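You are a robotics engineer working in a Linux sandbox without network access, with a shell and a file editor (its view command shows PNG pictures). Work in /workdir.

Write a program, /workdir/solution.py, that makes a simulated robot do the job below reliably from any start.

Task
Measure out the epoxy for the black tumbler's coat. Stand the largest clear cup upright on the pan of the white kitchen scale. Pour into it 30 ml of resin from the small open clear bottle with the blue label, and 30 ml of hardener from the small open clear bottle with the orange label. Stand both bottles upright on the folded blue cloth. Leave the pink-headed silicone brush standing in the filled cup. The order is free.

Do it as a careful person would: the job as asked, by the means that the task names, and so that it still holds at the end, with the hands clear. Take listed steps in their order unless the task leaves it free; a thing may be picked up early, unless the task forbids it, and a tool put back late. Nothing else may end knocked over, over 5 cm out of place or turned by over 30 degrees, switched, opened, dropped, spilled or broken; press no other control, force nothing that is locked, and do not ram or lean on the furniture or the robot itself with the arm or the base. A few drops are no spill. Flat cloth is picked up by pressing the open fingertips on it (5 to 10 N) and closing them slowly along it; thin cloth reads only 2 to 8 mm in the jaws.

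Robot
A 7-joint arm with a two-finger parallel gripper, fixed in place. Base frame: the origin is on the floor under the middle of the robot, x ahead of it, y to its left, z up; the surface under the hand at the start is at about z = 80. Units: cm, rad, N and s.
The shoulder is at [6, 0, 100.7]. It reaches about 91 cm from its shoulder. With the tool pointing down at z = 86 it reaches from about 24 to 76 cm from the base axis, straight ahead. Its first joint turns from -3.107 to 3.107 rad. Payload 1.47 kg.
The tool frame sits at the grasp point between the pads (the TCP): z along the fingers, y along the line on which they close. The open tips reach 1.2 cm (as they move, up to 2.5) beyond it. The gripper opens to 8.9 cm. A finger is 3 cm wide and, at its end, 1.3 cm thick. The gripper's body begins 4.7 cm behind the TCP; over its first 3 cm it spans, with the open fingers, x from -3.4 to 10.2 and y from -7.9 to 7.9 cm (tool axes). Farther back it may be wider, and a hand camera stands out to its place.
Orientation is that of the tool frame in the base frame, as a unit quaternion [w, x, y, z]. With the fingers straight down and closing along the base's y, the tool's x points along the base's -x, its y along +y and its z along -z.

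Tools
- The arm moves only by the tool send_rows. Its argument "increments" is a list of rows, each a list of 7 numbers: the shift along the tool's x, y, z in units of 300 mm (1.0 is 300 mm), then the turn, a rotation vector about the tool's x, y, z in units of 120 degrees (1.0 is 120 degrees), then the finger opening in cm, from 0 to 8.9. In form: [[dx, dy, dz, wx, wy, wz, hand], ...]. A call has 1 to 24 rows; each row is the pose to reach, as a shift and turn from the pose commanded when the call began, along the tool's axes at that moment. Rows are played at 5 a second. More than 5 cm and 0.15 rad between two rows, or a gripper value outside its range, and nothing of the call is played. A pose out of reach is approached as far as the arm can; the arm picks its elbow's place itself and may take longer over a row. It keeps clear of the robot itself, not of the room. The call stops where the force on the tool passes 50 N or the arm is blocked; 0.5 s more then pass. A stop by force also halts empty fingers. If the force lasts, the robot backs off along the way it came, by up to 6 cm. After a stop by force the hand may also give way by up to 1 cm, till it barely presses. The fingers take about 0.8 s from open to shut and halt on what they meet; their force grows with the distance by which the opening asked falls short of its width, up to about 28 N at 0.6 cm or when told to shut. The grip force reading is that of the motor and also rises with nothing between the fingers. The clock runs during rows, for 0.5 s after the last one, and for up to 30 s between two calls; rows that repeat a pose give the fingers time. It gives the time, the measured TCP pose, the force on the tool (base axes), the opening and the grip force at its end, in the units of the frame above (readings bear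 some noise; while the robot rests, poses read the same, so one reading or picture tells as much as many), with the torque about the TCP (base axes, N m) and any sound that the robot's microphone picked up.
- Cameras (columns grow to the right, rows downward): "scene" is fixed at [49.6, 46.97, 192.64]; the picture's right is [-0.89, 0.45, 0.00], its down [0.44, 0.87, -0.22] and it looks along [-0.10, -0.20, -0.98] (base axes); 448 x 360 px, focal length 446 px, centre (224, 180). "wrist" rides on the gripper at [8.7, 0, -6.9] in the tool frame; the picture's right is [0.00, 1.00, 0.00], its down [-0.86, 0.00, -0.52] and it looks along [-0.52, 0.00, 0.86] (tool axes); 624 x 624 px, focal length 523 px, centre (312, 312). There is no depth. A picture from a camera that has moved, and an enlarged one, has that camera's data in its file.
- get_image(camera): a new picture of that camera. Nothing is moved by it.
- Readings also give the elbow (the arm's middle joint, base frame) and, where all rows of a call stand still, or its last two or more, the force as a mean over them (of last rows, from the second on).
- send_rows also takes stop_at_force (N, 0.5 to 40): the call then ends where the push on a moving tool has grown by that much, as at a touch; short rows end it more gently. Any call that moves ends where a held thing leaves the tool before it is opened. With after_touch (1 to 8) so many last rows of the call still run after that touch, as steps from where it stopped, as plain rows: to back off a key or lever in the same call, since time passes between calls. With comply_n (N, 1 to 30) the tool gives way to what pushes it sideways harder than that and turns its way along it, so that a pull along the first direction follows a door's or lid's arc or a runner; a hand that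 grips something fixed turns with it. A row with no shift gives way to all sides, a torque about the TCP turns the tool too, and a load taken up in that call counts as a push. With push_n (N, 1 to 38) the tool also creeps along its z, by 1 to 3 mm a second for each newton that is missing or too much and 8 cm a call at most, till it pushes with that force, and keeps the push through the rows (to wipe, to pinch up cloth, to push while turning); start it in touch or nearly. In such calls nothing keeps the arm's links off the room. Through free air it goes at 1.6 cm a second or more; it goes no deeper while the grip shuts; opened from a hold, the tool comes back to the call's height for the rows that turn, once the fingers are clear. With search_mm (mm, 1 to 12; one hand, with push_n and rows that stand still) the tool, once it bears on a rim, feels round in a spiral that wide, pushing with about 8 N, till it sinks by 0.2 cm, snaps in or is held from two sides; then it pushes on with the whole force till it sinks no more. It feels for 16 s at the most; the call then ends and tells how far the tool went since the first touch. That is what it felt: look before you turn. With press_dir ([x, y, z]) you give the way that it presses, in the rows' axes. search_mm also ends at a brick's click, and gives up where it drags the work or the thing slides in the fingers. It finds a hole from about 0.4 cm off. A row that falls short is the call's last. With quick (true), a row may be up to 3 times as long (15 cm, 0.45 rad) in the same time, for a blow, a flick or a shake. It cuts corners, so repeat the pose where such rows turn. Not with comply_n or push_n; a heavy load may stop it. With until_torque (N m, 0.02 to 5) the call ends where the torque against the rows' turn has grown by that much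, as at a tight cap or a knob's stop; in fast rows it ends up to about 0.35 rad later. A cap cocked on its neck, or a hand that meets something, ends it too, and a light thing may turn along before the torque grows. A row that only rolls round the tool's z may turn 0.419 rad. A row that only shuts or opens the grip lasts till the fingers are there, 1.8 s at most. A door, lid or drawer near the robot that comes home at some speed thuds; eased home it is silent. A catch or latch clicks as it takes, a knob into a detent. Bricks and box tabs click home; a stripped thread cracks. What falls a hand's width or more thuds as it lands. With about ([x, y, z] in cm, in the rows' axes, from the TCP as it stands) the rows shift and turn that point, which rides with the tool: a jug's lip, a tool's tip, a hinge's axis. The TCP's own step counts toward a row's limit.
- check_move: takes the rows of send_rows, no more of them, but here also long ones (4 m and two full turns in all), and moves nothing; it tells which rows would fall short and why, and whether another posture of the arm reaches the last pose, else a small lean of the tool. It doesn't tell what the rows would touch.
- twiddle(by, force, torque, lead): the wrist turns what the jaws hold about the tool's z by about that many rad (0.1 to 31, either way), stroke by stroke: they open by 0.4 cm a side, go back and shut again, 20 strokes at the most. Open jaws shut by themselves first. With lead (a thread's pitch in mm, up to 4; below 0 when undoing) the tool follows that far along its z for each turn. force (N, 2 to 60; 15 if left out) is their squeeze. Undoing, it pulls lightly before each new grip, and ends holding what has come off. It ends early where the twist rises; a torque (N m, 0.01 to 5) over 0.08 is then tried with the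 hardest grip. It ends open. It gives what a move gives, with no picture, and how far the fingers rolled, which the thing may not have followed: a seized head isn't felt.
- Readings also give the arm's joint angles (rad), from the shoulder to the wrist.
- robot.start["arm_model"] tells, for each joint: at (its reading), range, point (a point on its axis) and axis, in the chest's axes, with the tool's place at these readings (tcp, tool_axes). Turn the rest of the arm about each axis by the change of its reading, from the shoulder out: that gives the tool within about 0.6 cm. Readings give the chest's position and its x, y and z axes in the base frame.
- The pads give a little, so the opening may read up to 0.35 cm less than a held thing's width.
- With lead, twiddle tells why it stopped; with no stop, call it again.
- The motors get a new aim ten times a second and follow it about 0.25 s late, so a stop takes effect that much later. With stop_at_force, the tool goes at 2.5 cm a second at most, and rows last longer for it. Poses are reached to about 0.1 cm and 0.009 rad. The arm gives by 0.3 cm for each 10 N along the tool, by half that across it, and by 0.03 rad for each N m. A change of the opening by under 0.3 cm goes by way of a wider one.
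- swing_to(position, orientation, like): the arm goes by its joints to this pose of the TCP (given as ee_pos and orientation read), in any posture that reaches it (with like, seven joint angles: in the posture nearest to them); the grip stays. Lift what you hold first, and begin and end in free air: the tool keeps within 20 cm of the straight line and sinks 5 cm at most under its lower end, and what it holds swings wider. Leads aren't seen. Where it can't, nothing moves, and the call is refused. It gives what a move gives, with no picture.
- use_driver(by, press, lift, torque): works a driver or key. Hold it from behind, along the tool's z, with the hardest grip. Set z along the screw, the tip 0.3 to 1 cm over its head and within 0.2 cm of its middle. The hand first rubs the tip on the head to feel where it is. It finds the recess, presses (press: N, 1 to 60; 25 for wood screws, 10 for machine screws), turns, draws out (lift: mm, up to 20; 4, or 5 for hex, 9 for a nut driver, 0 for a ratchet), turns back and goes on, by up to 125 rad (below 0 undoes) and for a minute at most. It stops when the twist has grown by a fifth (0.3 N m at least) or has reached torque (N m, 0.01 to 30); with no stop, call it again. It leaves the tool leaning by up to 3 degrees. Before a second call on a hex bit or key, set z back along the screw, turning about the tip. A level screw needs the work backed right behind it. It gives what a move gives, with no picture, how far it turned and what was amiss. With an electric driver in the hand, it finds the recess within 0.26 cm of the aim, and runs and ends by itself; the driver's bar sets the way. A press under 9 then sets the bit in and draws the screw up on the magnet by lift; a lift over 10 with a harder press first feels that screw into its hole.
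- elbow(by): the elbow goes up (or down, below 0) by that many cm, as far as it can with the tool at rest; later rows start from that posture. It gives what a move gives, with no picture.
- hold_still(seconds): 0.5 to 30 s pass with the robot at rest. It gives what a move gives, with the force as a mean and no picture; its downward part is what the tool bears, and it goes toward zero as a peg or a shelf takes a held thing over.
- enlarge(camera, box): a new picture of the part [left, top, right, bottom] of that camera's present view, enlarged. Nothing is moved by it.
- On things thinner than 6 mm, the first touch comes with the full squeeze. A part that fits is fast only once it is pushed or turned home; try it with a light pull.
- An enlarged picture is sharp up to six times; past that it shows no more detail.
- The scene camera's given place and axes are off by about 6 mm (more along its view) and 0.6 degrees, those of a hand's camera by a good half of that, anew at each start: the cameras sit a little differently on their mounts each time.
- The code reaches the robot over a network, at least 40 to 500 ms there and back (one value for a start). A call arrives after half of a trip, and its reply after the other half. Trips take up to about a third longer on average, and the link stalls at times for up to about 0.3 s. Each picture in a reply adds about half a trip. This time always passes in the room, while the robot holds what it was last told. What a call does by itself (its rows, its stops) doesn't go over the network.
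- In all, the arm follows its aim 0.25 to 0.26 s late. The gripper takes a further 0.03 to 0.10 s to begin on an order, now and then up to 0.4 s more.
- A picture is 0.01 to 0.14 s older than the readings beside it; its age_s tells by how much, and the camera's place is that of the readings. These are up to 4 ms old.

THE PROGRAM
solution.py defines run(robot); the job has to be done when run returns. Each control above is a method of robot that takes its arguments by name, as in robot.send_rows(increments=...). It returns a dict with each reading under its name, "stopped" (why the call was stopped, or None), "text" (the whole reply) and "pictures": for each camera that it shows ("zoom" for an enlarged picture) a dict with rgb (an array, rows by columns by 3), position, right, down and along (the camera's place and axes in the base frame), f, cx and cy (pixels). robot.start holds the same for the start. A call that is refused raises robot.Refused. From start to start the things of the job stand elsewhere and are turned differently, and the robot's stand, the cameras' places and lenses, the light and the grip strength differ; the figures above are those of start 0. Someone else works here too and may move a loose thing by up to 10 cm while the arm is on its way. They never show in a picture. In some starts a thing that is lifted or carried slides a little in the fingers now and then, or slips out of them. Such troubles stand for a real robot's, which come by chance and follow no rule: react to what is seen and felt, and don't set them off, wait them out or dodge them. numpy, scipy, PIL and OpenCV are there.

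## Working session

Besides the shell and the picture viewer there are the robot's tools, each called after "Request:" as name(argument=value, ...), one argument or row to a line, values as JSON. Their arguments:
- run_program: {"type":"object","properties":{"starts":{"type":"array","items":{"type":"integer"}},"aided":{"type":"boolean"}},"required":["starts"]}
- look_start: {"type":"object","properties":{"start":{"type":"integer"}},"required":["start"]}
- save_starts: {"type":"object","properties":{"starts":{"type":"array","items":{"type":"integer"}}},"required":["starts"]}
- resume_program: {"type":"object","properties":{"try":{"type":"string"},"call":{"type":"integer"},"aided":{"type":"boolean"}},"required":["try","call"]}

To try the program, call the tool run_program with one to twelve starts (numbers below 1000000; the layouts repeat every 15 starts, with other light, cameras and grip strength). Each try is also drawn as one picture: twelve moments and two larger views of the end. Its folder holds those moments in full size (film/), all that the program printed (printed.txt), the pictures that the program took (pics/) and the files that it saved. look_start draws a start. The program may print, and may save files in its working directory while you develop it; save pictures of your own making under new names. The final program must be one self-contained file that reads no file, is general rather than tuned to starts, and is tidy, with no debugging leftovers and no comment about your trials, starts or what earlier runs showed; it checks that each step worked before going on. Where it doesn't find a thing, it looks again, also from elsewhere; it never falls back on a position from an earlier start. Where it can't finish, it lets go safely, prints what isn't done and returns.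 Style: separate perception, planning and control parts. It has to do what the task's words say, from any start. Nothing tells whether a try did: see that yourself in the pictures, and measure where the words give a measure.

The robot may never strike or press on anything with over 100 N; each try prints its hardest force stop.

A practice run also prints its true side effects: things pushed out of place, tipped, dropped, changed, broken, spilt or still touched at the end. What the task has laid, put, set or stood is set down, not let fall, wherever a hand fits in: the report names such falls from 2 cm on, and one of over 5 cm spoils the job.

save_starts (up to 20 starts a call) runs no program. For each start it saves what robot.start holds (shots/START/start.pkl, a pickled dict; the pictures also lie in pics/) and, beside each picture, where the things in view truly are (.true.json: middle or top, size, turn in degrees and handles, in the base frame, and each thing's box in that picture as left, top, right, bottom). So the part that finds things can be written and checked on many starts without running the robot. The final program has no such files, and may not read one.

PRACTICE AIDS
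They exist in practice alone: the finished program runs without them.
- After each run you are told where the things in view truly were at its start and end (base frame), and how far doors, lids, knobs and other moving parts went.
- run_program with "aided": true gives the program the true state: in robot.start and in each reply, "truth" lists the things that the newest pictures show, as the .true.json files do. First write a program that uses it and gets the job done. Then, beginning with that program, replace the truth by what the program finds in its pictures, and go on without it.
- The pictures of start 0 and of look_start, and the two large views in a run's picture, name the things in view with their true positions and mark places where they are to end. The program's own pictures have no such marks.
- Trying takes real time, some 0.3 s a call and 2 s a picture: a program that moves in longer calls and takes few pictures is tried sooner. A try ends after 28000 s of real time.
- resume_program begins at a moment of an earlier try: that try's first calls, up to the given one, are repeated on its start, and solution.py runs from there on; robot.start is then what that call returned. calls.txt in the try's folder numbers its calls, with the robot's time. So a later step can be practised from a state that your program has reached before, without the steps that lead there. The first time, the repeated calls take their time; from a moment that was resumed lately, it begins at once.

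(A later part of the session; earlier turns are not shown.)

```bash
cd /workdir; f(){ sed -E 's/ELB.*//' | cut -c1-${1:-200}; }; sed -n '/> fetch cup/,$p' runs/049_start7/log.txt | grep -vE "check|image|^> drift|^< drift" | f | sed -n 1,110p
```

```text
> fetch cup -1.8821626617106262
  #57 swing n=0 t=97.7 p=[54.67, 19.56, 105.97] o=8.83 F=[0.1, -0.7, 0.9] q=[ 0.4  -0.21 -0.01  2.21 -0.    0.61 -0.  ]   
    saw brush [66.05  8.25 80.  ] s=0.29 err=0.08 | hardener [70.78 10.96 80.  ] s=0.56 err=0.10  9.1s
  #59 swing n=0 t=108.7 p=[54.66, 19.62, 118.0] o=8.83 F=[-0.1, -0.1, 0.4] q=[ 0.39 -0.23 -0.01  1.88  0.    0.95 -0.  ]   
    saw scale [43.15 36.01 81.8 ] s=0.85 err=0.19 | brush [66.12  8.16 80.  ] s=0.29 err=0.04 | hardener [70.79 10.91 80.  ] s=1.00 err=0.09  11.6s
  #61 swing n=0 t=122.9 p=[57.44, 16.48, 107.98] o=8.83 F=[-0.3, 0.1, 0.2] q=[ 0.53 -0.06 -0.35  1.93  0.49  0.97 -1.13]   
    saw brush [66.02  8.25 80.  ] s=0.29 err=0.09 | hardener [70.74 10.97 80.  ] s=0.88 err=0.08  10.7s
  #63 swing n=0 t=137.4 p=[54.52, 23.67, 107.97] o=8.83 F=[0.7, 0.9, 1.0] q=[-0.31 -0.09  0.88  1.93 -0.42  0.96  1.08]   
  #64 elbow n=0 t=138.4 p=[54.52, 23.67, 107.95] o=8.83 F=[0.2, -0.3, 0.0] q=[-0.31 -0.1   0.88  1.94 -0.42  0.95  1.08]   SHORT row 1 
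    saw brush [66.04  8.25 80.  ] s=0.25 err=0.08 | cup [59.5  21.93 80.  ] s=0.62 err=0.13 | hardener [70.75 10.92 80.  ] s=0.58 err=0.05  12.1s
> choose cup
  #66 elbow n=0 t=152.0 p=[54.52, 23.66, 107.95] o=8.83 F=[-0.5, -0.5, 0.3] q=[-0.31 -0.1   0.88  1.94 -0.42  0.95  1.08]   SHORT row 1 
< choose (array([59.72, 23.49, 85.25]), -122, 0.0)
  #68 elbow n=0 t=153.2 p=[54.52, 23.66, 107.95] o=8.83 F=[0.2, 0.3, 0.0] q=[-0.31 -0.1   0.88  1.94 -0.42  0.95  1.08]   SHORT row 1 
  #69 send_ n=12 t=156.2 p=[60.03, 25.34, 105.05] o=8.83 F=[-0.3, -0.4, -1.1] q=[ 0.27  0.79  0.67  0.74 -0.68  1.94  2.37]   
  #70 elbow n=0 t=157.3 p=[60.05, 25.32, 105.02] o=8.83 F=[-0.3, -0.1, 0.2] q=[ 0.32  0.76  0.53  0.75 -0.59  1.92  2.34]   SHORT row 1 
    saw cup [59.56 21.78 80.  ] s=0.50 err=0.06 (of ('cup',)) 9.9s
  #72 send_ n=5 t=169.2 p=[60.07, 25.26, 90.97] o=8.83 F=[0.6, -0.5, 0.6] q=[ 0.2   0.71  0.52  1.26 -0.56  1.5   2.47]   
    saw cup [59.47 21.75 80.  ] s=0.60 err=0.06 (of ('cup',)) 5.0s
  #74 send_ n=2 t=175.5 p=[59.71, 24.38, 88.7] o=8.83 F=[-0.6, -0.5, -0.1] q=[ 0.17  0.7   0.52  1.35 -0.55  1.43  2.48]   
    saw cup [59.52 21.71 80.  ] s=0.61 err=0.09 (of ('cup',)) 5.3s
  #76 send_ n=2 t=182.2 p=[59.77, 23.27, 86.44] o=8.83 F=[0.6, 1.0, -0.3] q=[ 0.15  0.7   0.5   1.41 -0.56  1.37  2.48]   
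  #77 send_ n=11 t=185.0 p=[59.75, 23.28, 84.81] o=8.83 F=[-0.4, 1.4, 1.4] q=[ 0.15  0.72  0.49  1.42 -0.57  1.33  2.49]   
> take cup
  #78 send_ n=2 t=186.5 p=[59.76, 23.31, 84.95] o=7.24 F=[-1.5, 2.1, 2.6] q=[ 0.15  0.72  0.49  1.42 -0.57  1.34  2.49]   
> lift
    TRUE large mixing cup [59.6 21.7 83.7] -> [59.5 21.7 85.6] 170.0 85
  #79 send_ n=2 t=187.7 p=[59.73, 23.29, 86.88] o=7.21 F=[0.1, -0.5, -0.5] q=[ 0.16  0.69  0.49  1.4  -0.56  1.37  2.48]   
    TRUE large mixing cup [59.5 21.7 85.6] -> [ 59.6  21.6 103.7] 170.0 85
  #80 send_ n=8 t=190.1 p=[59.75, 23.24, 104.94] o=7.21 F=[0.8, -0.3, -0.7] q=[ 0.26  0.66  0.49  0.92 -0.53  1.84  2.32]   
    TRUE large mixing cup [ 59.6  21.6 103.7] -> [ 61.3  23.1 103.7] -100.0 85
  #81 send_ n=14 t=193.6 p=[59.73, 23.27, 104.91] o=7.21 F=[0.4, 0.2, -0.5] q=[-0.24  0.21  0.78  1.7  -0.38  1.05  0.8 ]   
> choose cup
  #82 elbow n=0 t=194.6 p=[59.75, 23.29, 104.93] o=7.21 F=[-0.7, -0.6, 0.0] q=[-0.24  0.21  0.78  1.7  -0.38  1.06  0.8 ]   SHORT row 1 
< choose (array([80.49,  5.89, 84.81]), 7, 3.0)
  #94 elbow n=0 t=197.2 p=[59.75, 23.29, 104.93] o=7.21 F=[-0.2, 0.6, 0.8] q=[-0.24  0.21  0.78  1.7  -0.38  1.06  0.8 ]   SHORT row 1 
    TRUE large mixing cup [ 61.4  23.1 103.7] -> [ 81.9   6.1 103.8] -81.0 85
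  #95 send_ n=8 t=199.6 p=[80.3, 5.73, 105.0] o=7.21 F=[0.0, -0.9, -0.4] q=[-0.04  1.04  0.6   0.35 -0.52  1.48 -0.03]   
  #96 elbow n=0 t=200.7 p=[80.29, 5.82, 104.88] o=7.21 F=[0.6, -0.4, -0.4] q=[-0.04  1.05  0.6   0.34 -0.52  1.49 -0.03]   SHORT row 1 
> set_down
    TRUE large mixing cup [ 81.9   6.1 103.7] -> [82.2  6.2 86.1] -81.0 85
  #97 send_ n=8 t=203.1 p=[80.65, 5.87, 87.35] o=7.21 F=[-0.1, 0.5, 0.2] q=[-0.25  0.94  0.56  1.12 -0.51  0.89  0.1 ]   
  #98 send_ n=1 t=204.0 p=[80.53, 5.87, 87.38] o=7.21 F=[0.1, 0.4, -0.3] q=[-0.26  0.93  0.56  1.13 -0.51  0.88  0.11]   
    TRUE large mixing cup [82.1  6.2 86.1] -> [82.1  6.3 83.7] -81.0 85
  #99 send_ n=14 t=206.7 p=[80.5, 5.93, 84.96] o=7.21 F=[0.6, 0.1, 0.8] q=[-0.25  0.96  0.54  1.15 -0.52  0.83  0.12] stopped in row 10: the force on the tool changed by as much as was asked; the comm
  #100 send_ n=2 t=208.2 p=[80.5, 5.93, 84.96] o=8.85 F=[-0.2, 0.3, 0.7] q=[-0.25  0.96  0.54  1.15 -0.52  0.83  0.12]   
  #101 send_ n=3 t=209.6 p=[78.67, 5.61, 90.69] o=8.85 F=[-0.2, 0.2, 0.6] q=[-0.3   0.82  0.57  1.24 -0.48  0.89  0.11]   
  #103 send_ n=5 t=211.4 p=[78.66, 5.51, 104.93] o=8.85 F=[-1.0, 0.1, -1.5] q=[-0.19  0.8   0.57  0.83 -0.41  1.28  0.02]   
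  #104 swing n=0 t=213.0 p=[75.76, 5.69, 105.94] o=8.85 F=[0.4, 0.3, -0.6] q=[-0.25  0.41  0.41  1.49 -0.23  0.74  0.13]   
    saw brush [66.21  8.13 80.  ] s=0.18 err=0.14 | cup [82.04  6.36 80.  ] s=0.59 err=0.05 | hardener [70.81 10.88 80.  ] s=1.00 err=0.12  9.7s
> make_safe
> cup_is_on_pan
  #106 swing_to REFUSED it found no way there; nothing moved
  #107 send_ n=14 t=226.9 p=[35.5, 28.55, 105.93] o=8.85 F=[-0.4, 0.2, -0.2] q=[ 0.13 -0.73  0.53  2.51  0.58  0.81 -0.43]   
  #108 elbow n=0 t=228.1 p=[35.55, 28.55, 105.94] o=8.85 F=[-0.4, -0.6, 0.1] q=[ 0.41 -0.66  0.31  2.53  0.33  0.73 -0.24]   SHORT row 1 
    saw scale [43.13 36.03 81.8 ] s=0.91 err=0.18  12.0s
< cup_is_on_pan False
> move_cup
  #110 swing n=0 t=243.4 p=[75.75, 5.97, 106.02] o=8.85 F=[-0.1, 0.4, 0.5] q=[-0.25  0.41  0.41  1.48 -0.24  0.74  0.14]   
    saw brush [66.21  8.14 80.  ] s=0.18 err=0.13 | cup [82.05  6.37 80.  ] s=0.59 err=0.06 | hardener [70.83 10.9  80.  ] s=1.00 err=0.13  9.3s
> choose cup
< choose (array([80.46,  5.96, 84.53]), -174, 8.67)
  #114 send_ n=24 t=259.9 p=[78.0, 4.47, 105.02] o=8.85 F=[-0.3, 0.2, -0.8] q=[ 0.01  0.72 -0.01  0.89  0.19  1.25  2.63]   
  #115 send_ n=3 t=261.2 p=[78.35, 4.39, 105.03] o=8.85 F=[0.4, 0.6, -0.3] q=[ 0.01  0.7  -0.04  0.92  0.27  1.22  2.93]   
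    saw cup [82.01  6.29 80.  ] s=0.61 err=0.11 (of ('cup',)) 9.9s
  #117 send_ n=5 t=273.1 p=[78.25, 4.35, 91.02] o=8.85 F=[0.3, 0.1, 0.6] q=[0.   0.72 0.01 1.29 0.29 0.83 2.84]   
    saw  (of ('cup',)) 6.3s
> doubt cup
> make_safe
  #123 send_ n=6 t=281.8 p=[72.67, 3.94, 99.99] o=8.85 F=[-0.3, -0.4, -0.4] q=[ 0.05  1.02 -0.07  0.39  0.12  1.78  3.01]   SHORT row 4 (row 4: the arm is stretched; short by 0.5 cm and 0.017 rad) 
> make_safe
  #126 send_ n=2 t=283.3 p=[69.53, 3.93, 104.95] o=8.85 F=[0.3, -0.2, -0.2] q=[ 0.06  0.77 -0.05  0.69  0.09  1.74  3.01]   
> cup_is_on_pan
  #127 swing_to REFUSED it found no way there; nothing moved
  #128 send_ n=14 t=286.9 p=[69.5, 3.84, 104.92] o=8.85 F=[0.9, -0.6, -0.2] q=[ 0.06  0.84  0.06  0.55 -0.08  1.81  1.49]   
  #129 send_ n=19 t=291.4 p=[35.67, 28.58, 105.79] o=8.85 F=[0.5, -0.1, -0.3] q=[ 0.59 -0.63  0.16  2.54  0.15  0.68 -0.12]   
    saw scale [43.14 36.02 81.8 ] s=0.91 err=0.18  12.0s
< cup_is_on_pan False
> move_cup
  #131 swing n=0 t=306.0 p=[75.81, 5.8, 105.95] o=8.85 F=[-0.4, 0.5, 0.5] q=[-0.24  0.41  0.41  1.48 -0.24  0.74  0.14]   
    saw brush [66.22  8.12 80.  ] s=0.18 err=0.15 | cup [82.02  6.38 80.  ] s=0.59 err=0.03 | hardener [70.84 10.88 80.  ] s=1.00 err=0.14  10.2s
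> choose cup
< choose (array([80.43,  5.96, 84.53]), -174, 8.67)
  #135 send_ n=24 t=322.7 p=[77.9, 4.55, 105.15] o=8.85 F=[0.1, 0.3, 0.4] q=[ 0.02  0.71 -0.01  0.9   0.19  1.24  2.62]   
  #136 send_ n=3 t=324.0 p=[78.34, 4.48, 104.98] o=8.85 F=[-0.3, 0.0, -0.3] q=[ 0.02  0.7  -0.05  0.93  0.28  1.21  2.92]   
    saw cup [82.04  6.26 80.  ] s=0.59 err=0.14 (of ('cup',)) 9.0s
  #138 send_ n=4 t=334.8 p=[78.38, 4.26, 91.16] o=8.85 F=[0.3, 1.1, 0.8] q=[0.   0.72 0.01 1.29 0.3  0.83 2.83]   
  #139 send_ n=1 t=335.6 p=[78.19, 4.28, 90.87] o=8.85 F=[-0.1, 0.9, -0.2] q=[0.   0.72 0.   1.29 0.29 0.84 2.84]   
    saw  (of ('cup',)) 4.9s
> doubt cup
  #141 send_ n=2 t=341.9 p=[79.24, 4.93, 88.42] o=8.85 F=[0.7, -0.6, 0.1] q=[0.01 0.79 0.   1.25 0.3  0.8  2.85]   
    saw  (of ('cup',)) 4.2s
> doubt cup
  #143 send_ n=3 t=347.6 p=[80.41, 5.88, 84.51] o=8.85 F=[-1.0, -0.5, -0.3] q=[0.03 0.89 0.01 1.19 0.3  0.76 2.84]   
> take cup
  #144 send_ n=2 t=349.4 p=[80.39, 5.85, 84.53] o=7.12 F=[-0.1, -0.4, 2.1] q=[0.03 0.88 0.01 1.2  0.3  0.76 2.83]   
> lift
    TRUE large mixing cup [82.1  6.3 83.7] -> [82.1  6.4 85.6] -81.0 86
  #145 send_ n=2 t=350.6 p=[80.39, 5.88, 86.44] o=7.09 F=[-0.3, -0.3, 0.2] q=[ 0.03  0.86 -0.    1.19  0.3   0.79  2.84]   
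    TRUE large mixing cup [82.1  6.3 85.7] -> [ 82.2   6.4 104.4] -81.0 86
  #147 send_ n=8 t=353.2 p=[80.42, 5.89, 105.22] o=7.09 F=[0.0, -0.2, 1.0] q=[ 0.03  0.89 -0.04  0.59  0.26  1.34  2.98]   
  #148 send_ n=14 t=354.3 p=[80.19, 5.89, 104.96] o=7.09 F=[0.0, 0.6, 0.5] q=[-0.    0.99  0.02  0.42  0.24  1.44  2.89]   SHORT row 2 (row 2: the arm is stretched; short by 0.2 cm and 0.122 rad) 
    TRUE large mixing cup [ 81.9   6.5 104.1] -> [ 71.7  10.8 104.7] -113.0 79
  #149 send_ n=22 t=356.5 p=[70.03, 11.01, 105.7] o=7.09 F=[0.5, -0.1, -0.7] q=[ 0.97  1.19 -1.87  1.36  1.54  1.73  3.06]   SHORT row 6 (row 6: joint 7 at its end (1 is at the shoulder); short by 2.3
> make_safe
  #150 hold_ n=0 t=357.7 p=[70.04, 10.98, 105.66] o=7.09 F=[-0.5, -0.1, -0.2] q=[ 0.96  1.19 -1.87  1.36  1.54  1.73  3.06]   
  #151 send_ n=2 t=359.3 p=[70.06, 10.99, 105.68] o=6.92 F=[0.3, -0.6, 0.0] q=[ 1.06  1.26 -1.93  1.45  1.51  1.63  3.04]   
  #152 elbow n=0 t=360.3 p=[70.1, 11.13, 105.62] o=6.92 F=[-0.5, -0.4, -0.4] q=[ 1.1   1.14 -1.81  1.45  1.37  1.51  3.06]   SHORT row 1 
    TRUE large mixing cup [ 71.4  10.9 104.7] -> [ 81.7   6.1 104.1] -82.0 85
  #153 send_ n=5 t=362.8 p=[80.45, 5.78, 105.07] o=6.92 F=[-0.3, -0.8, -0.4] q=[ 0.25  1.13 -1.41  0.45  1.52  1.63  2.83]   
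```

```bash
cd /workdir; f(){ sed -E 's/ELB.*//' | cut -c1-${1:-175}; }; sed -n '/#153 /,$p' runs/049_start7/log.txt | grep -vE "check|image|^> drift|^< drift|saw|elbow|swing" | f | sed -n 1,120p; grep -il "broken" runs/*/printed.txt runs/*/log.txt 2>/dev/null | head; grep -o "heard[^,]*" runs/049_start7/log.txt | head
```

```text
  #153 send_ n=5 t=362.8 p=[80.45, 5.78, 105.07] o=6.92 F=[-0.3, -0.8, -0.4] q=[ 0.25  1.13 -1.41  0.45  1.52  1.63  2.83]   
    TRUE large mixing cup [ 81.7   6.2 104.2] -> [81.8  6.3 87.6] -82.0 85
  #155 send_ n=5 t=367.2 p=[80.51, 5.92, 88.57] o=6.92 F=[0.2, 0.0, 0.5] q=[ 0.6   1.25 -1.33  1.07  1.51  1.34  2.52]   
    TRUE large mixing cup [81.8  6.3 87.6] -> [81.7  6.2 83.8] -81.0 85
  #156 send_ n=18 t=370.4 p=[80.37, 5.79, 84.69] o=6.92 F=[0.6, -0.9, 0.4] q=[ 0.62  1.3  -1.31  1.11  1.56  1.29  2.48] stopped in row 13: the force on the tool changed by as
  #157 send_ n=2 t=371.9 p=[80.37, 5.79, 84.7] o=8.86 F=[-0.1, -0.6, 0.2] q=[ 0.62  1.3  -1.31  1.11  1.56  1.29  2.48]   
  #158 send_ n=4 t=373.5 p=[78.19, 4.3, 91.2] o=8.86 F=[0.8, 0.3, -0.9] q=[ 0.67  1.17 -1.35  1.21  1.47  1.36  2.46]   
  #163 send_ n=6 t=376.0 p=[72.67, 3.99, 99.67] o=8.86 F=[-0.3, 0.2, -0.5] q=[ 0.27  1.14 -1.36  0.44  1.25  1.92  2.81]   SHORT row 4 (row 4: the arm is stretched; short by 0
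> make_safe
  #166 send_ n=2 t=377.5 p=[69.66, 3.83, 105.06] o=8.86 F=[0.7, -0.1, 0.4] q=[ 0.41  1.02 -1.41  0.64  1.17  1.97  2.73]   
> cup_is_on_pan
  #168 send_ n=14 t=381.4 p=[69.63, 3.88, 104.92] o=8.86 F=[-0.2, -0.5, 0.0] q=[ 0.27  1.11 -1.67  0.35  1.44  2.09  1.26]   
  #169 send_ n=19 t=385.9 p=[35.49, 28.29, 106.17] o=8.86 F=[0.4, -0.5, -0.4] q=[ 2.09  1.69 -2.43  2.41  1.49  1.96 -0.97]   
< cup_is_on_pan False
> move_cup
> choose cup
< choose (array([80.04,  5.55, 84.65]), -174, 8.0)
  #178 send_ n=24 t=432.7 p=[77.23, 5.12, 105.94] o=8.86 F=[-0.6, -1.2, 0.4] q=[ 0.31  0.6  -0.39  1.12  0.28  1.09  2.68]   
  #179 send_ n=2 t=433.8 p=[77.46, 5.21, 105.11] o=8.86 F=[-0.5, 0.3, -0.6] q=[ 0.32  0.61 -0.41  1.13  0.33  1.07  2.88]   
  #181 send_ n=4 t=444.2 p=[77.22, 4.9, 91.09] o=8.86 F=[-0.2, -1.0, -0.1] q=[ 0.34  0.67 -0.37  1.44  0.4   0.72  2.79]   
  #182 send_ n=1 t=445.1 p=[77.49, 4.95, 91.21] o=8.86 F=[-0.3, -0.6, 0.2] q=[ 0.34  0.68 -0.37  1.42  0.4   0.73  2.8 ]   
> doubt cup
  #184 send_ n=2 t=452.0 p=[78.37, 5.16, 88.57] o=8.86 F=[0.2, 0.8, -0.1] q=[ 0.33  0.74 -0.36  1.4   0.42  0.68  2.79]   
> doubt cup
  #186 send_ n=3 t=457.5 p=[80.04, 5.48, 84.6] o=8.86 F=[0.5, 0.2, 0.7] q=[ 0.29  0.85 -0.33  1.31  0.44  0.66  2.78]   
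> take cup
  #187 send_ n=2 t=459.0 p=[80.01, 5.44, 84.68] o=7.14 F=[-0.5, 0.7, 2.0] q=[ 0.3   0.85 -0.33  1.31  0.45  0.65  2.78]   
> lift
    TRUE large mixing cup [81.9  5.9 83.7] -> [81.8  5.9 85.6] -81.0 86
  #188 send_ n=2 t=460.0 p=[79.93, 5.43, 86.55] o=7.14 F=[0.1, 0.3, 0.1] q=[ 0.3   0.82 -0.34  1.31  0.43  0.69  2.79]   
    TRUE large mixing cup [81.8  5.8 85.6] -> [ 81.8   5.9 104.1] -81.0 86
  #190 send_ n=8 t=462.6 p=[80.01, 5.4, 105.0] o=7.14 F=[-0.1, 0.4, -0.4] q=[ 0.26  0.75 -0.4   0.9   0.36  1.16  2.9 ]   
    TRUE large mixing cup [ 81.8   5.9 104.1] -> [ 81.2   6.8 104. ] -48.0 86
  #191 send_ n=14 t=464.5 p=[79.94, 5.46, 104.99] o=7.14 F=[-0.3, -0.7, 0.4] q=[ 0.03  1.01 -0.18  0.39  0.43  1.48  2.37]   SHORT row 6 (row 6: the arm is stretched; short by
    TRUE large mixing cup [ 81.2   6.8 104. ] -> [ 65.8  13.3 104.8] -116.0 78
  #192 send_ n=24 t=468.1 p=[64.07, 13.56, 105.96] o=7.14 F=[-0.3, -0.2, -0.2] q=[ 1.19  1.26 -2.01  1.61  1.5   1.78  3.06]   SHORT row 10 (row 10: joint 7 at its end (1 is a
> make_safe
  #193 hold_ n=0 t=469.2 p=[64.06, 13.57, 105.97] o=7.14 F=[0.4, -0.2, 0.4] q=[ 1.19  1.27 -2.01  1.61  1.5   1.78  3.06]   
  #194 send_ n=3 t=471.2 p=[63.95, 13.62, 105.97] o=7.14 F=[0.6, 0.1, 0.0] q=[ 1.24  1.42 -2.1   1.6   1.41  1.71  3.06]   
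    TRUE large mixing cup [ 65.8  13.1 105. ] -> [ 81.9   6.2 104.1] -81.0 85
  #196 send_ n=6 t=474.1 p=[80.03, 5.79, 105.06] o=7.14 F=[-0.8, 1.3, 0.2] q=[ 0.54  1.23 -1.79  0.82  1.64  1.62  2.67]   
    TRUE large mixing cup [ 82.    5.9 104.1] -> [81.9  5.9 87.7] -81.0 85
  #198 send_ n=5 t=477.6 p=[80.03, 5.51, 88.66] o=7.14 F=[0.3, -0.1, 0.0] q=[ 0.43  0.85 -0.55  1.27  0.62  0.79  2.71]   
    TRUE large mixing cup [81.9  5.9 87.7] -> [81.9  5.9 83.7] -81.0 85
  #199 send_ n=18 t=481.0 p=[80.02, 5.45, 84.69] o=7.14 F=[-0.9, 0.4, 0.8] q=[ 0.41  0.9  -0.52  1.29  0.65  0.71  2.68] stopped in row 14: the force on the tool changed by as
  #200 send_ n=2 t=482.3 p=[79.96, 5.41, 84.72] o=8.87 F=[-1.2, -0.1, 0.0] q=[ 0.41  0.9  -0.52  1.3   0.65  0.71  2.68]   
  #201 send_ n=4 t=483.8 p=[77.34, 4.99, 91.08] o=8.87 F=[0.1, -0.4, -0.2] q=[ 0.48  0.72 -0.58  1.42  0.59  0.77  2.69]   
  #206 send_ n=6 t=486.1 p=[70.91, 4.55, 101.28] o=8.87 F=[0.1, 0.3, 0.3] q=[ 0.18  1.02 -0.54  0.38  0.45  1.87  2.94]   SHORT row 5 (row 5: the arm is stretched; short by 1.
> make_safe
  #209 send_ n=2 t=487.5 p=[67.88, 4.3, 104.82] o=8.87 F=[0.2, -1.1, -1.2] q=[ 0.38  0.8  -0.76  0.76  0.5   1.8   2.85]   
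> cup_is_on_pan
  #211 send_ n=14 t=491.1 p=[67.93, 4.36, 104.98] o=8.87 F=[-0.4, -0.9, -0.7] q=[ 0.43  0.6  -0.56  1.06  0.22  1.54  1.35]   
  #212 send_ n=19 t=495.6 p=[35.59, 28.45, 105.8] o=8.87 F=[-0.1, 0.3, 0.4] q=[ 1.18 -0.67 -0.35  2.53 -0.39  0.73  0.3 ]   
< cup_is_on_pan False
> move_cup
> choose cup
< choose (array([80.34,  5.36, 84.5 ]), -174, 9.33)
  #218 send_ n=24 t=526.2 p=[78.19, 2.91, 105.25] o=8.87 F=[0.0, 0.0, 0.0] q=[-0.36  0.73  0.51  0.98  0.09  1.16 -3.06]   
  #219 send_ n=2 t=528.0 p=[78.38, 2.84, 105.02] o=8.87 F=[0.2, 0.2, 0.2] q=[-0.52  1.    1.18  0.81 -0.57  1.34 -3.06]   
> doubt cup
  #222 send_ n=5 t=538.9 p=[78.32, 2.59, 90.74] o=8.87 F=[0.5, 0.2, -0.5] q=[-0.68  1.09  1.11  1.2  -0.63  0.98 -3.04]   
  #223 send_ n=1 t=539.8 p=[78.48, 2.78, 90.69] o=8.87 F=[-0.6, -0.4, 1.3] q=[-0.68  1.09  1.11  1.2  -0.63  0.99 -3.04]   
> doubt cup
  #225 send_ n=2 t=546.8 p=[79.25, 3.83, 88.25] o=8.87 F=[-0.3, 0.6, 1.2] q=[-0.64  1.15  1.11  1.17 -0.68  0.96 -3.02]   
> doubt cup
  #227 send_ n=3 t=551.9 p=[80.26, 5.32, 84.45] o=8.87 F=[-0.5, 0.0, 0.0] q=[-0.57  1.22  1.07  1.11 -0.7   0.93 -3.03]   
> take cup
  #228 send_ n=2 t=553.4 p=[80.25, 5.31, 84.49] o=7.1 F=[-0.5, -0.5, 2.5] q=[-0.57  1.22  1.07  1.11 -0.7   0.93 -3.03]   
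> lift
    TRUE large mixing cup [82.   5.9 83.7] -> [81.9  5.9 85.5] -80.0 83
  #229 send_ n=2 t=555.0 p=[80.24, 5.26, 86.44] o=7.1 F=[0.8, 1.0, -0.6] q=[-0.57  1.19  1.08  1.1  -0.68  0.96 -3.03]   
    TRUE large mixing cup [81.9  5.9 85.5] -> [ 81.8   6.  104.1] -80.0 84
  #231 send_ n=8 t=557.5 p=[80.12, 5.32, 105.07] o=7.01 F=[0.5, 0.2, 0.4] q=[-0.27  1.14  1.29  0.41 -0.8   1.51 -3.08]   
    TRUE large mixing cup [ 81.8   6.  104.1] -> [ 80.9   3.6 104. ] -170.0 84
  #232 send_ n=14 t=561.0 p=[80.25, 5.28, 104.98] o=7.01 F=[0.5, -0.2, -0.5] q=[-0.16  0.94  0.92  0.74 -1.12  1.44 -1.27]   
    TRUE large mixing cup [ 80.9   3.6 104. ] -> [ 35.3  28.1 106.7] 127.0 55
  #233 send_ n=15 t=564.6 p=[35.59, 28.36, 108.13] o=6.82 F=[0.0, -0.3, -0.5] q=[-1.36  0.55  2.37  2.08 -0.42  1.34  0.36]   
> choose cup
< choose (array([43.09, 35.42, 88.  ]), 40, 0.0)
    TRUE large mixing cup [ 35.3  28.1 106.6] -> [ 43.1  36.5 103.9] 162.0 1
  #238 send_ n=10 t=570.6 p=[42.96, 35.53, 105.05] o=6.82 F=[-0.8, -0.2, -0.1] q=[-1.17  0.92  1.87  2.5   0.05  0.17 -1.05]   
> set_down
    TRUE large mixing cup [ 43.2  36.5 104.1] -> [43.3 36.4 89.5] 162.0 1
  #240 send_ n=6 t=574.4 p=[43.16, 35.38, 90.45] o=6.82 F=[0.9, 0.2, -0.3] q=[-1.65 -0.18  2.1   2.43  1.84  1.02 -2.43]   
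    TRUE large mixing cup [43.3 36.4 89.5] -> [43.3 36.5 86.4] 162.0 1
  #241 send_ n=14 t=578.1 p=[43.18, 35.47, 87.36] o=6.82 F=[-0.3, 0.2, 0.9] q=[-1.69 -0.32  2.13  2.43  1.93  1.14 -2.48] stopped in row 14: the force on the tool changed by a
  #242 send_ n=2 t=579.5 p=[43.21, 35.41, 87.33] o=8.87 F=[-0.5, 0.0, 0.2] q=[-1.69 -0.32  2.13  2.43  1.93  1.14 -2.48]   
  #243 send_ n=4 t=581.0 p=[42.41, 29.14, 90.33] o=8.87 F=[0.6, 0.2, -0.9] q=[-1.63 -0.02  1.95  2.53  1.67  1.   -2.47]   
  #244 send_ n=5 t=583.4 p=[42.39, 29.23, 104.84] o=8.87 F=[0.2, -0.4, -0.1] q=[-1.88  0.5   2.34  2.49  1.13  0.65 -1.88]   
> make_safe
> cup_is_on_pan
  #246 send_ n=8 t=585.8 p=[35.6, 28.44, 106.07] o=8.87 F=[0.5, -0.2, 0.9] q=[-2.28  0.64  3.06  2.54 -0.09  0.69  0.07]   
< cup_is_on_pan True
> make_safe
> fetch brush 3.469130384129736
> choose brush
< choose (array([60.59,  2.47, 82.87]), 43, 1.13)
  #254 send_ n=7 t=599.3 p=[58.26, 0.03, 105.04] o=3.47 F=[0.6, 0.3, -0.5] q=[-0.14 -0.11 -0.03  2.08  0.64  0.9  -1.31]   
  #256 send_ n=5 t=601.5 p=[58.2, -0.1, 87.69] o=3.47 F=[0.2, -0.9, 0.7] q=[-0.11  0.14  0.    2.27  1.01  0.57 -1.75]   
  #257 send_ n=1 t=602.4 p=[58.17, 0.09, 87.81] o=3.47 F=[-0.7, -0.4, 0.3] q=[-0.11  0.14  0.    2.27  1.    0.56 -1.74]   
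  #259 send_ n=2 t=604.1 p=[59.06, 1.0, 85.82] o=3.47 F=[-0.5, 0.7, -0.2] q=[-0.1   0.2   0.02  2.24  1.06  0.53 -1.78]   
  #261 send_ n=2 t=606.4 p=[60.64, 2.51, 84.16] o=3.47 F=[0.3, 0.5, -0.4] q=[-0.08  0.28  0.05  2.19  1.1   0.48 -1.8 ]   
  #262 send_ n=11 t=609.1 p=[60.64, 2.47, 82.88] o=3.47 F=[-0.4, -0.8, 0.8] q=[-0.09  0.31  0.06  2.19  1.14  0.47 -1.84] stopped in row 11: the force on the tool changed by a
> take brush
  #263 send_ n=2 t=610.6 p=[60.73, 2.54, 82.92] o=1.08 F=[1.0, 0.2, 1.2] q=[-0.09  0.31  0.06  2.19  1.14  0.47 -1.84]   
> lift
    TRUE silicone brush [60.7  2.6 80.6] -> [60.7  2.5 82.5] -45.0 90
  #264 send_ n=2 t=611.8 p=[60.66, 2.45, 84.87] o=1.08 F=[0.3, 0.0, -0.1] q=[-0.08  0.26  0.04  2.19  1.08  0.49 -1.77]   
    TRUE silicone brush [60.7  2.5 82.5] -> [ 60.6   2.6 102.6] -45.0 90
  #265 send_ n=9 t=614.3 p=[60.63, 2.55, 104.99] o=1.08 F=[0.2, 0.1, -0.6] q=[-0.08 -0.04 -0.02  2.02  0.63  0.87 -1.25]   
> choose brush
< choose (array([73.99, -1.63, 82.88]), 61, 7.0)
    TRUE silicone brush [ 60.6   2.6 102.7] -> [ 74.   -1.6 102.6] -32.0 90
  #275 send_ n=4 t=617.2 p=[73.94, -1.61, 105.0] o=1.08 F=[0.0, 0.0, 0.0] q=[-0.17  0.54 -0.04  1.21  0.63  1.23 -1.4 ]   
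> set_down
    TRUE silicone brush [ 74.   -1.6 102.6] -> [74.1 -1.6 83.1] -32.0 90
  #276 send_ n=8 t=619.6 p=[74.05, -1.64, 85.44] o=1.08 F=[-0.4, 0.0, 0.4] q=[-0.19  0.7   0.04  1.48  0.74  0.86 -1.67]   
    TRUE silicone brush [74.1 -1.6 83.1] -> [74.1 -1.6 80.6] -32.0 90
  #277 send_ n=14 t=622.4 p=[74.04, -1.67, 82.91] o=1.08 F=[-0.4, 1.1, 1.6] q=[-0.2   0.74  0.05  1.49  0.76  0.82 -1.71] stopped in row 11: the force on the tool changed by a
  #278 send_ n=2 t=623.9 p=[74.04, -1.67, 82.91] o=3.39 F=[0.8, -0.2, 0.8] q=[-0.2   0.74  0.05  1.49  0.76  0.82 -1.71]   
```

```bash
cd /workdir; ls; ls dev dev/src; wc -l dev/src/*; md5sum solution.py dev/final_*.py; ls runs | tail -20
```

```text
dev
pics
runs
shots
solution.py
start0
view
dev:
bp.py
build.py
collect.py
data
e1.py
e2.py
e3.py
e4.py
e5.py
e6.py
e7.py
e8.py
ed.py
exp1.py
exp10.py
exp2.py
exp3.py
exp4.py
exp5.py
exp6.py
exp7.py
exp8.py
exp9.py
exp9a.py
exp9b.py
fin.py
final_a.py
final_b.py
inks.pkl
kin.py
lg.sh
lib0.py
lint.py
log.py
nopour.py
pourpics.py
pv.py
sheet.py
simdose.py
src
src_b
src_final_a
src_v024
src_v034
sum.sh
t1.py
t2.py
t3.py
t4.py
t5.py
to.py
tp.py
tr.py
tr2.py
tr3.py
tr4.py
tr5.py
ts.py
util.py

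dev/src:
0_head.py
1_perception.py
2_reading.py
3_planning.py
4_control.py
5_job.py
   66 dev/src/0_head.py
  345 dev/src/1_perception.py
  216 dev/src/2_reading.py
  342 dev/src/3_planning.py
  134 dev/src/4_control.py
  480 dev/src/5_job.py
 1583 total
0189ea1f454194825db51480915a6d2b  solution.py
ab644a080dee0064dfa3461bb6f8d81f  dev/final_a.py
a99827d0928c691c205d43468a7f3175  dev/final_b.py
046_start500
046_start501
046_start502
046_start503
046_start504
046_start505
046_start506
046_start507
046_start508
046_start509
046_start510
046_start511
047_start511
048_start4
049_start1
049_start11
049_start2
049_start6
049_start7
049_start9
```

```bash
cd /workdir; cat dev/src/3_planning.py
```

```text
# ======================================================================================
# Planning
# ======================================================================================

SHOULDER = np.array([6.0, 0.0, 0.0])
CRUISE_Z = TABLE_Z + 25.0
CAMERA_DOWN = deg(59)
WIDE_OPEN = 8.9
BOTTLE_PITCH, BOTTLE_GRIP = deg(30), 7.5
BRUSH_GRIP, BRUSH_LEAN = 13.0, deg(28)
PAD_CORNER = np.array([-1.5, 0.0, 2.45])

# A way to take or leave a thing: the hand's pose there, the vector from it to where the hand
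# waits, the opening of the fingers round the thing, and how awkward it is for the arm.
Approach = namedtuple('Approach', 'pose back opening cost')


def bearing(place):
    return heading_of(place - SHOULDER)


def hand_turn(heading, pitch):
    """The fingers point along the heading and this far below the horizon, with the camera above."""
    z = level(heading) * np.cos(pitch) - UP * np.sin(pitch)
    x = level(heading) * np.sin(pitch) + UP * np.cos(pitch)
    return np.column_stack([x, np.cross(z, x), z])


def hand_heading(pose):
    return heading_of(np.cross(UP, pose.R[:, 1]))


def hand_pitch(pose):
    return float(np.arctan2(-pose.R[2, 2], pose.R[2, 0]))


def swerve_of(pose):
    """How far the hand's heading is turned from the arm's."""
    return (hand_heading(pose) - bearing(pose.p) + np.pi) % (2 * np.pi) - np.pi


def shifted(pose, vector):
    return Pose(pose.p + vector, pose.R)


def aloft(pose):
    return Pose(at_height(pose.p, max(pose.p[2], CRUISE_Z)), pose.R)


def line(start, end, step=3.5, swivel=0.12):
    """Poses along the straight line, no farther from each other than the step and the swivel."""
    vector = turn_between(start.R, end.R)
    count = int(np.ceil(max(np.linalg.norm(end.p - start.p) / step, np.linalg.norm(vector) / swivel, 1)))
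    return [Pose(start.p + (end.p - start.p) * share, start.R @ turn(vector * share))
            for share in np.arange(1, count + 1) / count]


def view_pose(target, z, swerve=0.0, pitch=CAMERA_DOWN):
    """A pose within easy reach from which the camera looks down on the target."""
    heading = bearing(target) + swerve
    place = target - 6.0 * level(heading)
    reach = np.clip(apart(place, SHOULDER), 41, 70)
    return Pose(at_height(SHOULDER + reach * level(bearing(place)), z), hand_turn(heading, pitch))


def search_poses():
    """Views of the workplace: first one sweep over it, then its sides, its near and its far part."""
    rounds = [((85, 57, 29, 1), 52, 54), ((-27, 110), 52, 54), ((95, 71, 43, 15, -13), 42, 59),
              ((-10, 15, 40, 65, 90), 64, 48)]
    return [[Pose(at_height(SHOULDER + reach * level(deg(angle)), TABLE_Z + 38), hand_turn(deg(angle), deg(pitch)))
             for angle in angles] for angles, reach, pitch in rounds]


def calibration_poses(scale):
    """Views of the scale's button from differently turned hands, near and far, in several parts of the picture."""
    poses = []
    for swerve, height, ahead, aside in ((-70, 24, 5, 0), (-35, 42, 12, 12), (0, 24, 6, 3), (35, 42, 12, -12),
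                                         (70, 24, 0, 0)):
        heading = bearing(scale.place) + deg(swerve)
        target = button_of(scale) - ahead * level(heading) + aside * level(heading + np.pi / 2)
        poses.append(view_pose(target, TABLE_Z + height, deg(swerve)))
    return poses


def box_points(xs, ys, zs):
    return np.array(list(product(*(np.linspace(a, b, int(np.ceil((b - a) / 2.2)) + 1) for a, b in (xs, ys, zs)))))


@lru_cache(maxsize=None)
def hand_points(opening):
    """Points in the tool frame that fill the fingers, the gripper's body and the wrist."""
    gap = opening / 2
    fingers = [box_points((-1.5, 1.5), ys, (-4.7, 2.4)) for ys in ((gap, gap + 1.4), (-gap - 1.4, -gap))]
    return np.vstack(fingers + [box_points((-3.4, 10.2), (-7.9, 7.9), (-7.7, -4.7)),
                                box_points((-7, 5), (-6, 6), (-19, -11)),
                                box_points((-9, -3), (-10, 10), (-28, -23))])


def room(points, obstacles):
    """The least distance from the points to the obstacles; below zero where they overlap."""
    least = np.inf
    for place, radius, top in obstacles:
        side, above = np.hypot(*(points[:, :2] - place[:2]).T) - radius, points[:, 2] - top
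        least = min(least, np.where((side > 0) & (above > 0), np.hypot(side, above), np.maximum(side, above)).min())
    return least


def ranked(approaches, obstacles):
    """The approaches with the best first: room round the hand counts most, then ease."""
    def cost(approach):
        points = hand_points(approach.opening) @ approach.pose.R.T + approach.pose.p
        gap = room(np.vstack([points + approach.back * share for share in (0, 0.33, 0.67, 1)]), obstacles)
        return approach.cost + max(0.0, 3.0 - gap) ** 2
    return sorted(approaches, key=cost)


def rim_pinches(cup):
    """Pinches of the upright cup's wall at the rim, with the pads leaning as the wall does."""
    for swerve, pitch, side in product(range(-80, 81, 20), (65, 50, 80), (1, -1)):
        heading = bearing(cup.place) + deg(swerve)
        place = cup.place + side * 3.9 * level(heading - np.pi / 2) - 0.5 * level(heading) + 8.6 * UP
        pose = Pose(place, turn(level(heading) * side * deg(5)) @ hand_turn(heading, deg(pitch)))
        yield Approach(pose, 7 * UP, 4.0, abs(swerve) / 50 + abs(pitch - 65) / 20)


def body_grasps(cup):
    """Grasps round the cup's body that come from the side and a little from above, once the cup is upright."""
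    foot, R = cup_frame(cup)
    for roll, (pitch, height) in product((0, 10, -10, 20, -20), ((25, 6.2), (18, 5.8))):
        heading = (cup.heading if cup.tilt else bearing(cup.place)) + deg(roll)
        pose = Pose(foot + R @ (height * UP - 0.6 * level(heading)), R @ hand_turn(heading, deg(pitch)))
        yield Approach(pose, -7 * pose.R[:, 2], WIDE_OPEN, 8 + abs(roll) / 15 + abs(pitch - 25) / 10)


def cup_grasps(cup):
    """A lying cup is taken by its body; so is one that stands too far off for a pinch."""
    return [*([] if cup.tilt else rim_pinches(cup)), *body_grasps(cup)]


def cup_landings(cup, grasp, pan):
    """Ways to stand the cup, which was taken with this grasp, upright on the pan."""
    foot, R = cup_frame(cup)
    hand = Pose(R.T @ (grasp.pose.p - foot), R.T @ grasp.pose.R)
    for swerve in range(-80, 81, 10):
        yaw = turn(UP * (bearing(pan) + deg(swerve) - hand_heading(hand)))
        pose = Pose(pan + yaw @ hand.p, yaw @ hand.R)
        if grasp.opening == WIDE_OPEN:
            yield Approach(pose, -7 * pose.R[:, 2], grasp.opening, abs(abs(swerve) - 40) / 30)
        else:
            yield Approach(pose, 7 * UP, grasp.opening, abs(deg(swerve) - swerve_of(grasp.pose)) + abs(swerve) / 100)


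def side_cost(swerve, side):
    """A nearly level hand is best turned well aside, where the wrist is not stretched, and stays on its side."""
    return abs(abs(swerve) - 50) / 30 + (2.5 if swerve * side < 0 else 0)


def bottle_grasps(bottle, scale):
    """Grasps round the bottle's body, if possible from the side away from the scale."""
    side = np.sign(bearing(scale.place) - bearing(bottle.place))
    for swerve in (*range(-90, -29, 10), *range(30, 91, 10)):
        R = hand_turn(bearing(bottle.place) + deg(swerve), BOTTLE_PITCH)
        yield Approach(Pose(bottle.place + BOTTLE_GRIP * UP, R), -9 * R[:, 2], 7.6, side_cost(swerve, side))


def bottle_point(hold, height, forward=0.0):
    """The point of a held bottle at this height over its foot and this far before its axis, in the tool frame."""
    return hold.point + np.array([forward, 0, height - RING_HEIGHT]) @ hand_turn(0, hold.pitch)


def bottle_landings(hold, cloth, side, taken):
    """Ways to stand the held bottle on the cloth; the first bottle leaves the nearer places free."""
    spots = [(k, 4.9 if k % 2 else 3.8, 0.0) for k in range(8)] + [(k, 6.5, 4.0) for k in range(1, 8, 2)]
    for (k, distance, edgy), swerve in product(spots, (*range(-80, -29, 10), *range(30, 81, 10))):
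        offset = distance * level(cloth.heading + k * np.pi / 4)
        spot = cloth.place + offset
        if all(apart(spot, other) > 2 * BOTTLE_RADIUS + 1.2 for other in taken):
            R = hand_turn(bearing(spot) + deg(swerve), hold.pitch)
            far = offset @ level(bearing(spot) + deg(70)) * (-1 if taken else 1)
            yield Approach(Pose(spot - R @ bottle_point(hold, 0), R), -9 * R[:, 2], 7.6,
                           side_cost(swerve, side) + edgy - far / 4)


def pour_headings(scale, side):
    """Headings for pouring, best first. Near the scale's own, the hand's camera sees the display through the cup."""
    def cost(heading):
        swerve = np.degrees(heading - bearing(scale.place))
        return (abs(np.degrees(abs(heading - scale.heading)) - 25) / 10 + max(0, 27 - abs(swerve)) / 4
                + (3 if swerve * side < 0 else 0))
    return sorted(bearing(scale.place) + deg([*range(-60, -19, 4), *range(20, 61, 4)]), key=cost)


class Spout(namedtuple('Spout', 'hold cup heading')):
    """Poses of the hand that tilt a held bottle forward over the cup. Tilts are in degrees."""

    REST = 9

    def pose(self, tilt, closer=0.0):
        """The lip comes in over the cup as the bottle tilts."""
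        before = np.interp(tilt, (0, 30, 50, 65, 75), (9.0, 6.0, 3.5, 2.0, 1.5)) - closer
        above = np.interp(tilt, (0, 30, 50, 65, 78, 90), (16.0, 11.5, 7.5, 5.0, 3.4, 2.6)) - closer / 2
        lip = self.cup - before * level(self.heading) + (LARGE_CUP.height + above) * UP
        R = hand_turn(self.heading, self.hold.pitch + deg(tilt))
        return Pose(lip - R @ bottle_point(self.hold, BOTTLE_HEIGHT, LIP_RADIUS), R)

    def tilt_of(self, hand):
        return np.degrees(hand_pitch(hand) - self.hold.pitch)

    def path(self, hand, tilt):
        start = self.tilt_of(hand)
        return [self.pose(each) for each in np.linspace(start, tilt, int(abs(tilt - start) / 5) + 2)[1:]]

    def pulse(self, tilt):
        """One short pour, which ends at rest where the camera sees the display through the cup's wall."""
        rest = tilt - self.REST
        return ([self.pose(tilt - less) for less in (6, 4, 2, *[0] * 11, 4)]
                + [self.pose(rest, closer) for closer in (0, 0.5, *[1.0] * 7)])


def brush_pinch(brush, pitch):
    """A pinch near the handle's end, with the pads' lowest corner level with the surface."""
    R = hand_turn(brush.heading, pitch)
    return Pose(brush.place - BRUSH_GRIP * level(brush.heading) - R @ PAD_CORNER, R)


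def brush_grasps(brush, juts):
    """A flat hand gets the handle deep between its pads if that juts out over an edge. On a surface a steep hand
    holds better; it comes from over the head, to keep that in view."""
    flat, steep = (brush_pinch(brush, deg(pitch)) for pitch in (35, 72))
    return [Approach(flat, 6 * UP, 3.4, side_cost(np.degrees(swerve_of(flat)), 0) + (0 if juts else 9)),
            Approach(steep, 6 * UP + 3.5 * level(brush.heading), 3.4, 0.8)]


def brush_departure(brush, obstacles):
    """The sideways part of the brush's lift: head first, where that leads farther over the table and is free."""
    ahead = level(brush.heading)
    way = brush.place + np.outer(np.arange(-BRUSH_LENGTH, 7.1, 1.5), ahead)
    before, after = (apart(brush.place + (shift - BRUSH_GRIP) * ahead, SHOULDER) for shift in (0, 7))
    return 7 * ahead if before < after < 66 and room(way, obstacles) > 2 else np.zeros(3)


def brush_headings(cup, side):
    """Headings that leave the brush leaning clear of the display, best first; the hand stays on its side."""
    return bearing(cup) + np.copysign(1, side) * deg([70, 90, 50, 110, -70, -90, -50, -110])


def brush_route(hold, cup, heading):
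    """The held brush comes level over the cup, where the camera sees past it. Its tip goes in over the rim and down
    to the cup's floor, while the brush rises to its lean."""
    poses = [Pose(at_height(cup - 11 * level(heading), CRUISE_Z), hand_turn(heading, min(hold.pitch, deg(55))))]
    for height, lean in ((LARGE_CUP.height + 2.5, BRUSH_LEAN + deg(22)), (5.5, BRUSH_LEAN + deg(8)),
                         (CUP_FLOOR + 1.8, BRUSH_LEAN), (CUP_FLOOR + 0.3, BRUSH_LEAN)):
        R = hand_turn(heading, hold.pitch + np.pi / 2 - lean)
        poses.append(Pose(cup + 1.9 * level(heading) + height * UP - R @ hold.point, R))
    return poses


def slanted_grasps(middle, heading, point, opening, rolls):
    """Grasps of a lying thing from either end that bring a point of the hand to its middle. The flatter the hand,
    the farther the arm reaches."""
    for end, pitch, roll in product((0, np.pi), (72, 55, 38), rolls):
        R = turn(level(heading) * deg(roll)) @ hand_turn(heading + end, deg(pitch))
        yield Approach(Pose(middle - R @ point, R), -6 * R[:, 2], opening, (72 - pitch) / 15 + abs(roll) / 8)


def brush_fetches(brush):
    return slanted_grasps(brush.place - BRUSH_LENGTH / 2 * level(brush.heading), brush.heading, PAD_CORNER, 3.4, [0])


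def cup_fetches(cup):
    foot, R = cup_frame(cup)
    middle = foot + LARGE_CUP.height / 2 * R[:, 2] + 0.5 * UP
    return slanted_grasps(middle, cup.heading, [1.2, 0, 1.4], WIDE_OPEN, [0, 20, -20]) if cup.tilt else []


def layings(grasp, thing, spot, heading):
    """Ways to lay a thing, which was taken with this grasp, on the spot; best with this heading."""
    for angle in range(-180, 180, 20):
        yaw = turn(UP * (heading + deg(angle) - thing.heading))
        pose = Pose(spot + yaw @ (grasp.pose.p - thing.place), yaw @ grasp.pose.R)
        yield Approach(pose, yaw @ grasp.back, grasp.opening, abs(angle) / 20)


class Dose:
    """Chooses the tilt, in degrees, of each short pour, and learns from the scale at which tilt the flow begins."""

    FLOW, DEGREES_PER_GRAM, EARLIEST_ONSET = 0.75, 0.15, 84.0

    def __init__(self, grams):
        self.target, self.tare, self.poured = grams, None, 0
        self.onset, self.flowing = self.EARLIEST_ONSET, False
        self.unseen = 0.0  # grams that may be in the cup although the scale does not show them yet

    def begin(self, shown):
        """Start from this reading with a bottle that is taken anew, and so with care."""
        self.tare = shown if self.tare is None else self.tare
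        self.poured, self.unseen = shown - self.tare, 0.0
        self.onset, self.flowing = min(self.onset, self.EARLIEST_ONSET), False

    @property
    def missing(self):
        return self.target - self.poured

    @property
    def done(self):
        return self.missing < 0.7

    @property
    def overdone(self):
        return self.missing < -0.12 * self.target

    @property
    def portion(self):
        """The grams that the next pour is to give."""
        rest = self.missing - self.unseen
        return max(rest, 1.0) if rest <= 3.5 else min(12 if self.flowing else 7, 0.65 * rest)

    def excess(self, grams):
        """How far past the onset a pour must go to give these grams: the level sinks, and the lip acts as a weir."""
        return self.DEGREES_PER_GRAM * (self.poured + self.unseen + grams / 2) + (grams / self.FLOW) ** (2 / 3)

    def next_tilt(self):
        return self.onset + self.excess(self.portion)

    def learn(self, tilt, shown):
        """Take in the reading after a pour. The first low one may lag behind, and the one after it may count two
        pours, so neither tells of the onset."""
        grams = shown - self.tare - self.poured
        short = grams < 0.4 * self.portion
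        if short == (self.unseen > 0):
            error = tilt - self.excess(max(grams, 0.3)) - self.onset
            self.onset += min(error * (0.7 if self.flowing else 1), 1.5 if self.missing > 12 else 0.9)
        self.unseen = min(self.unseen + self.portion, self.missing) - grams if short else 0.0
        self.flowing = self.flowing or grams > 2
        self.poured += grams

    def distrust(self, degrees):
        """The bottle's tilt may be this much more than it is taken to be."""
        self.onset -= degrees
        self.flowing = False
```

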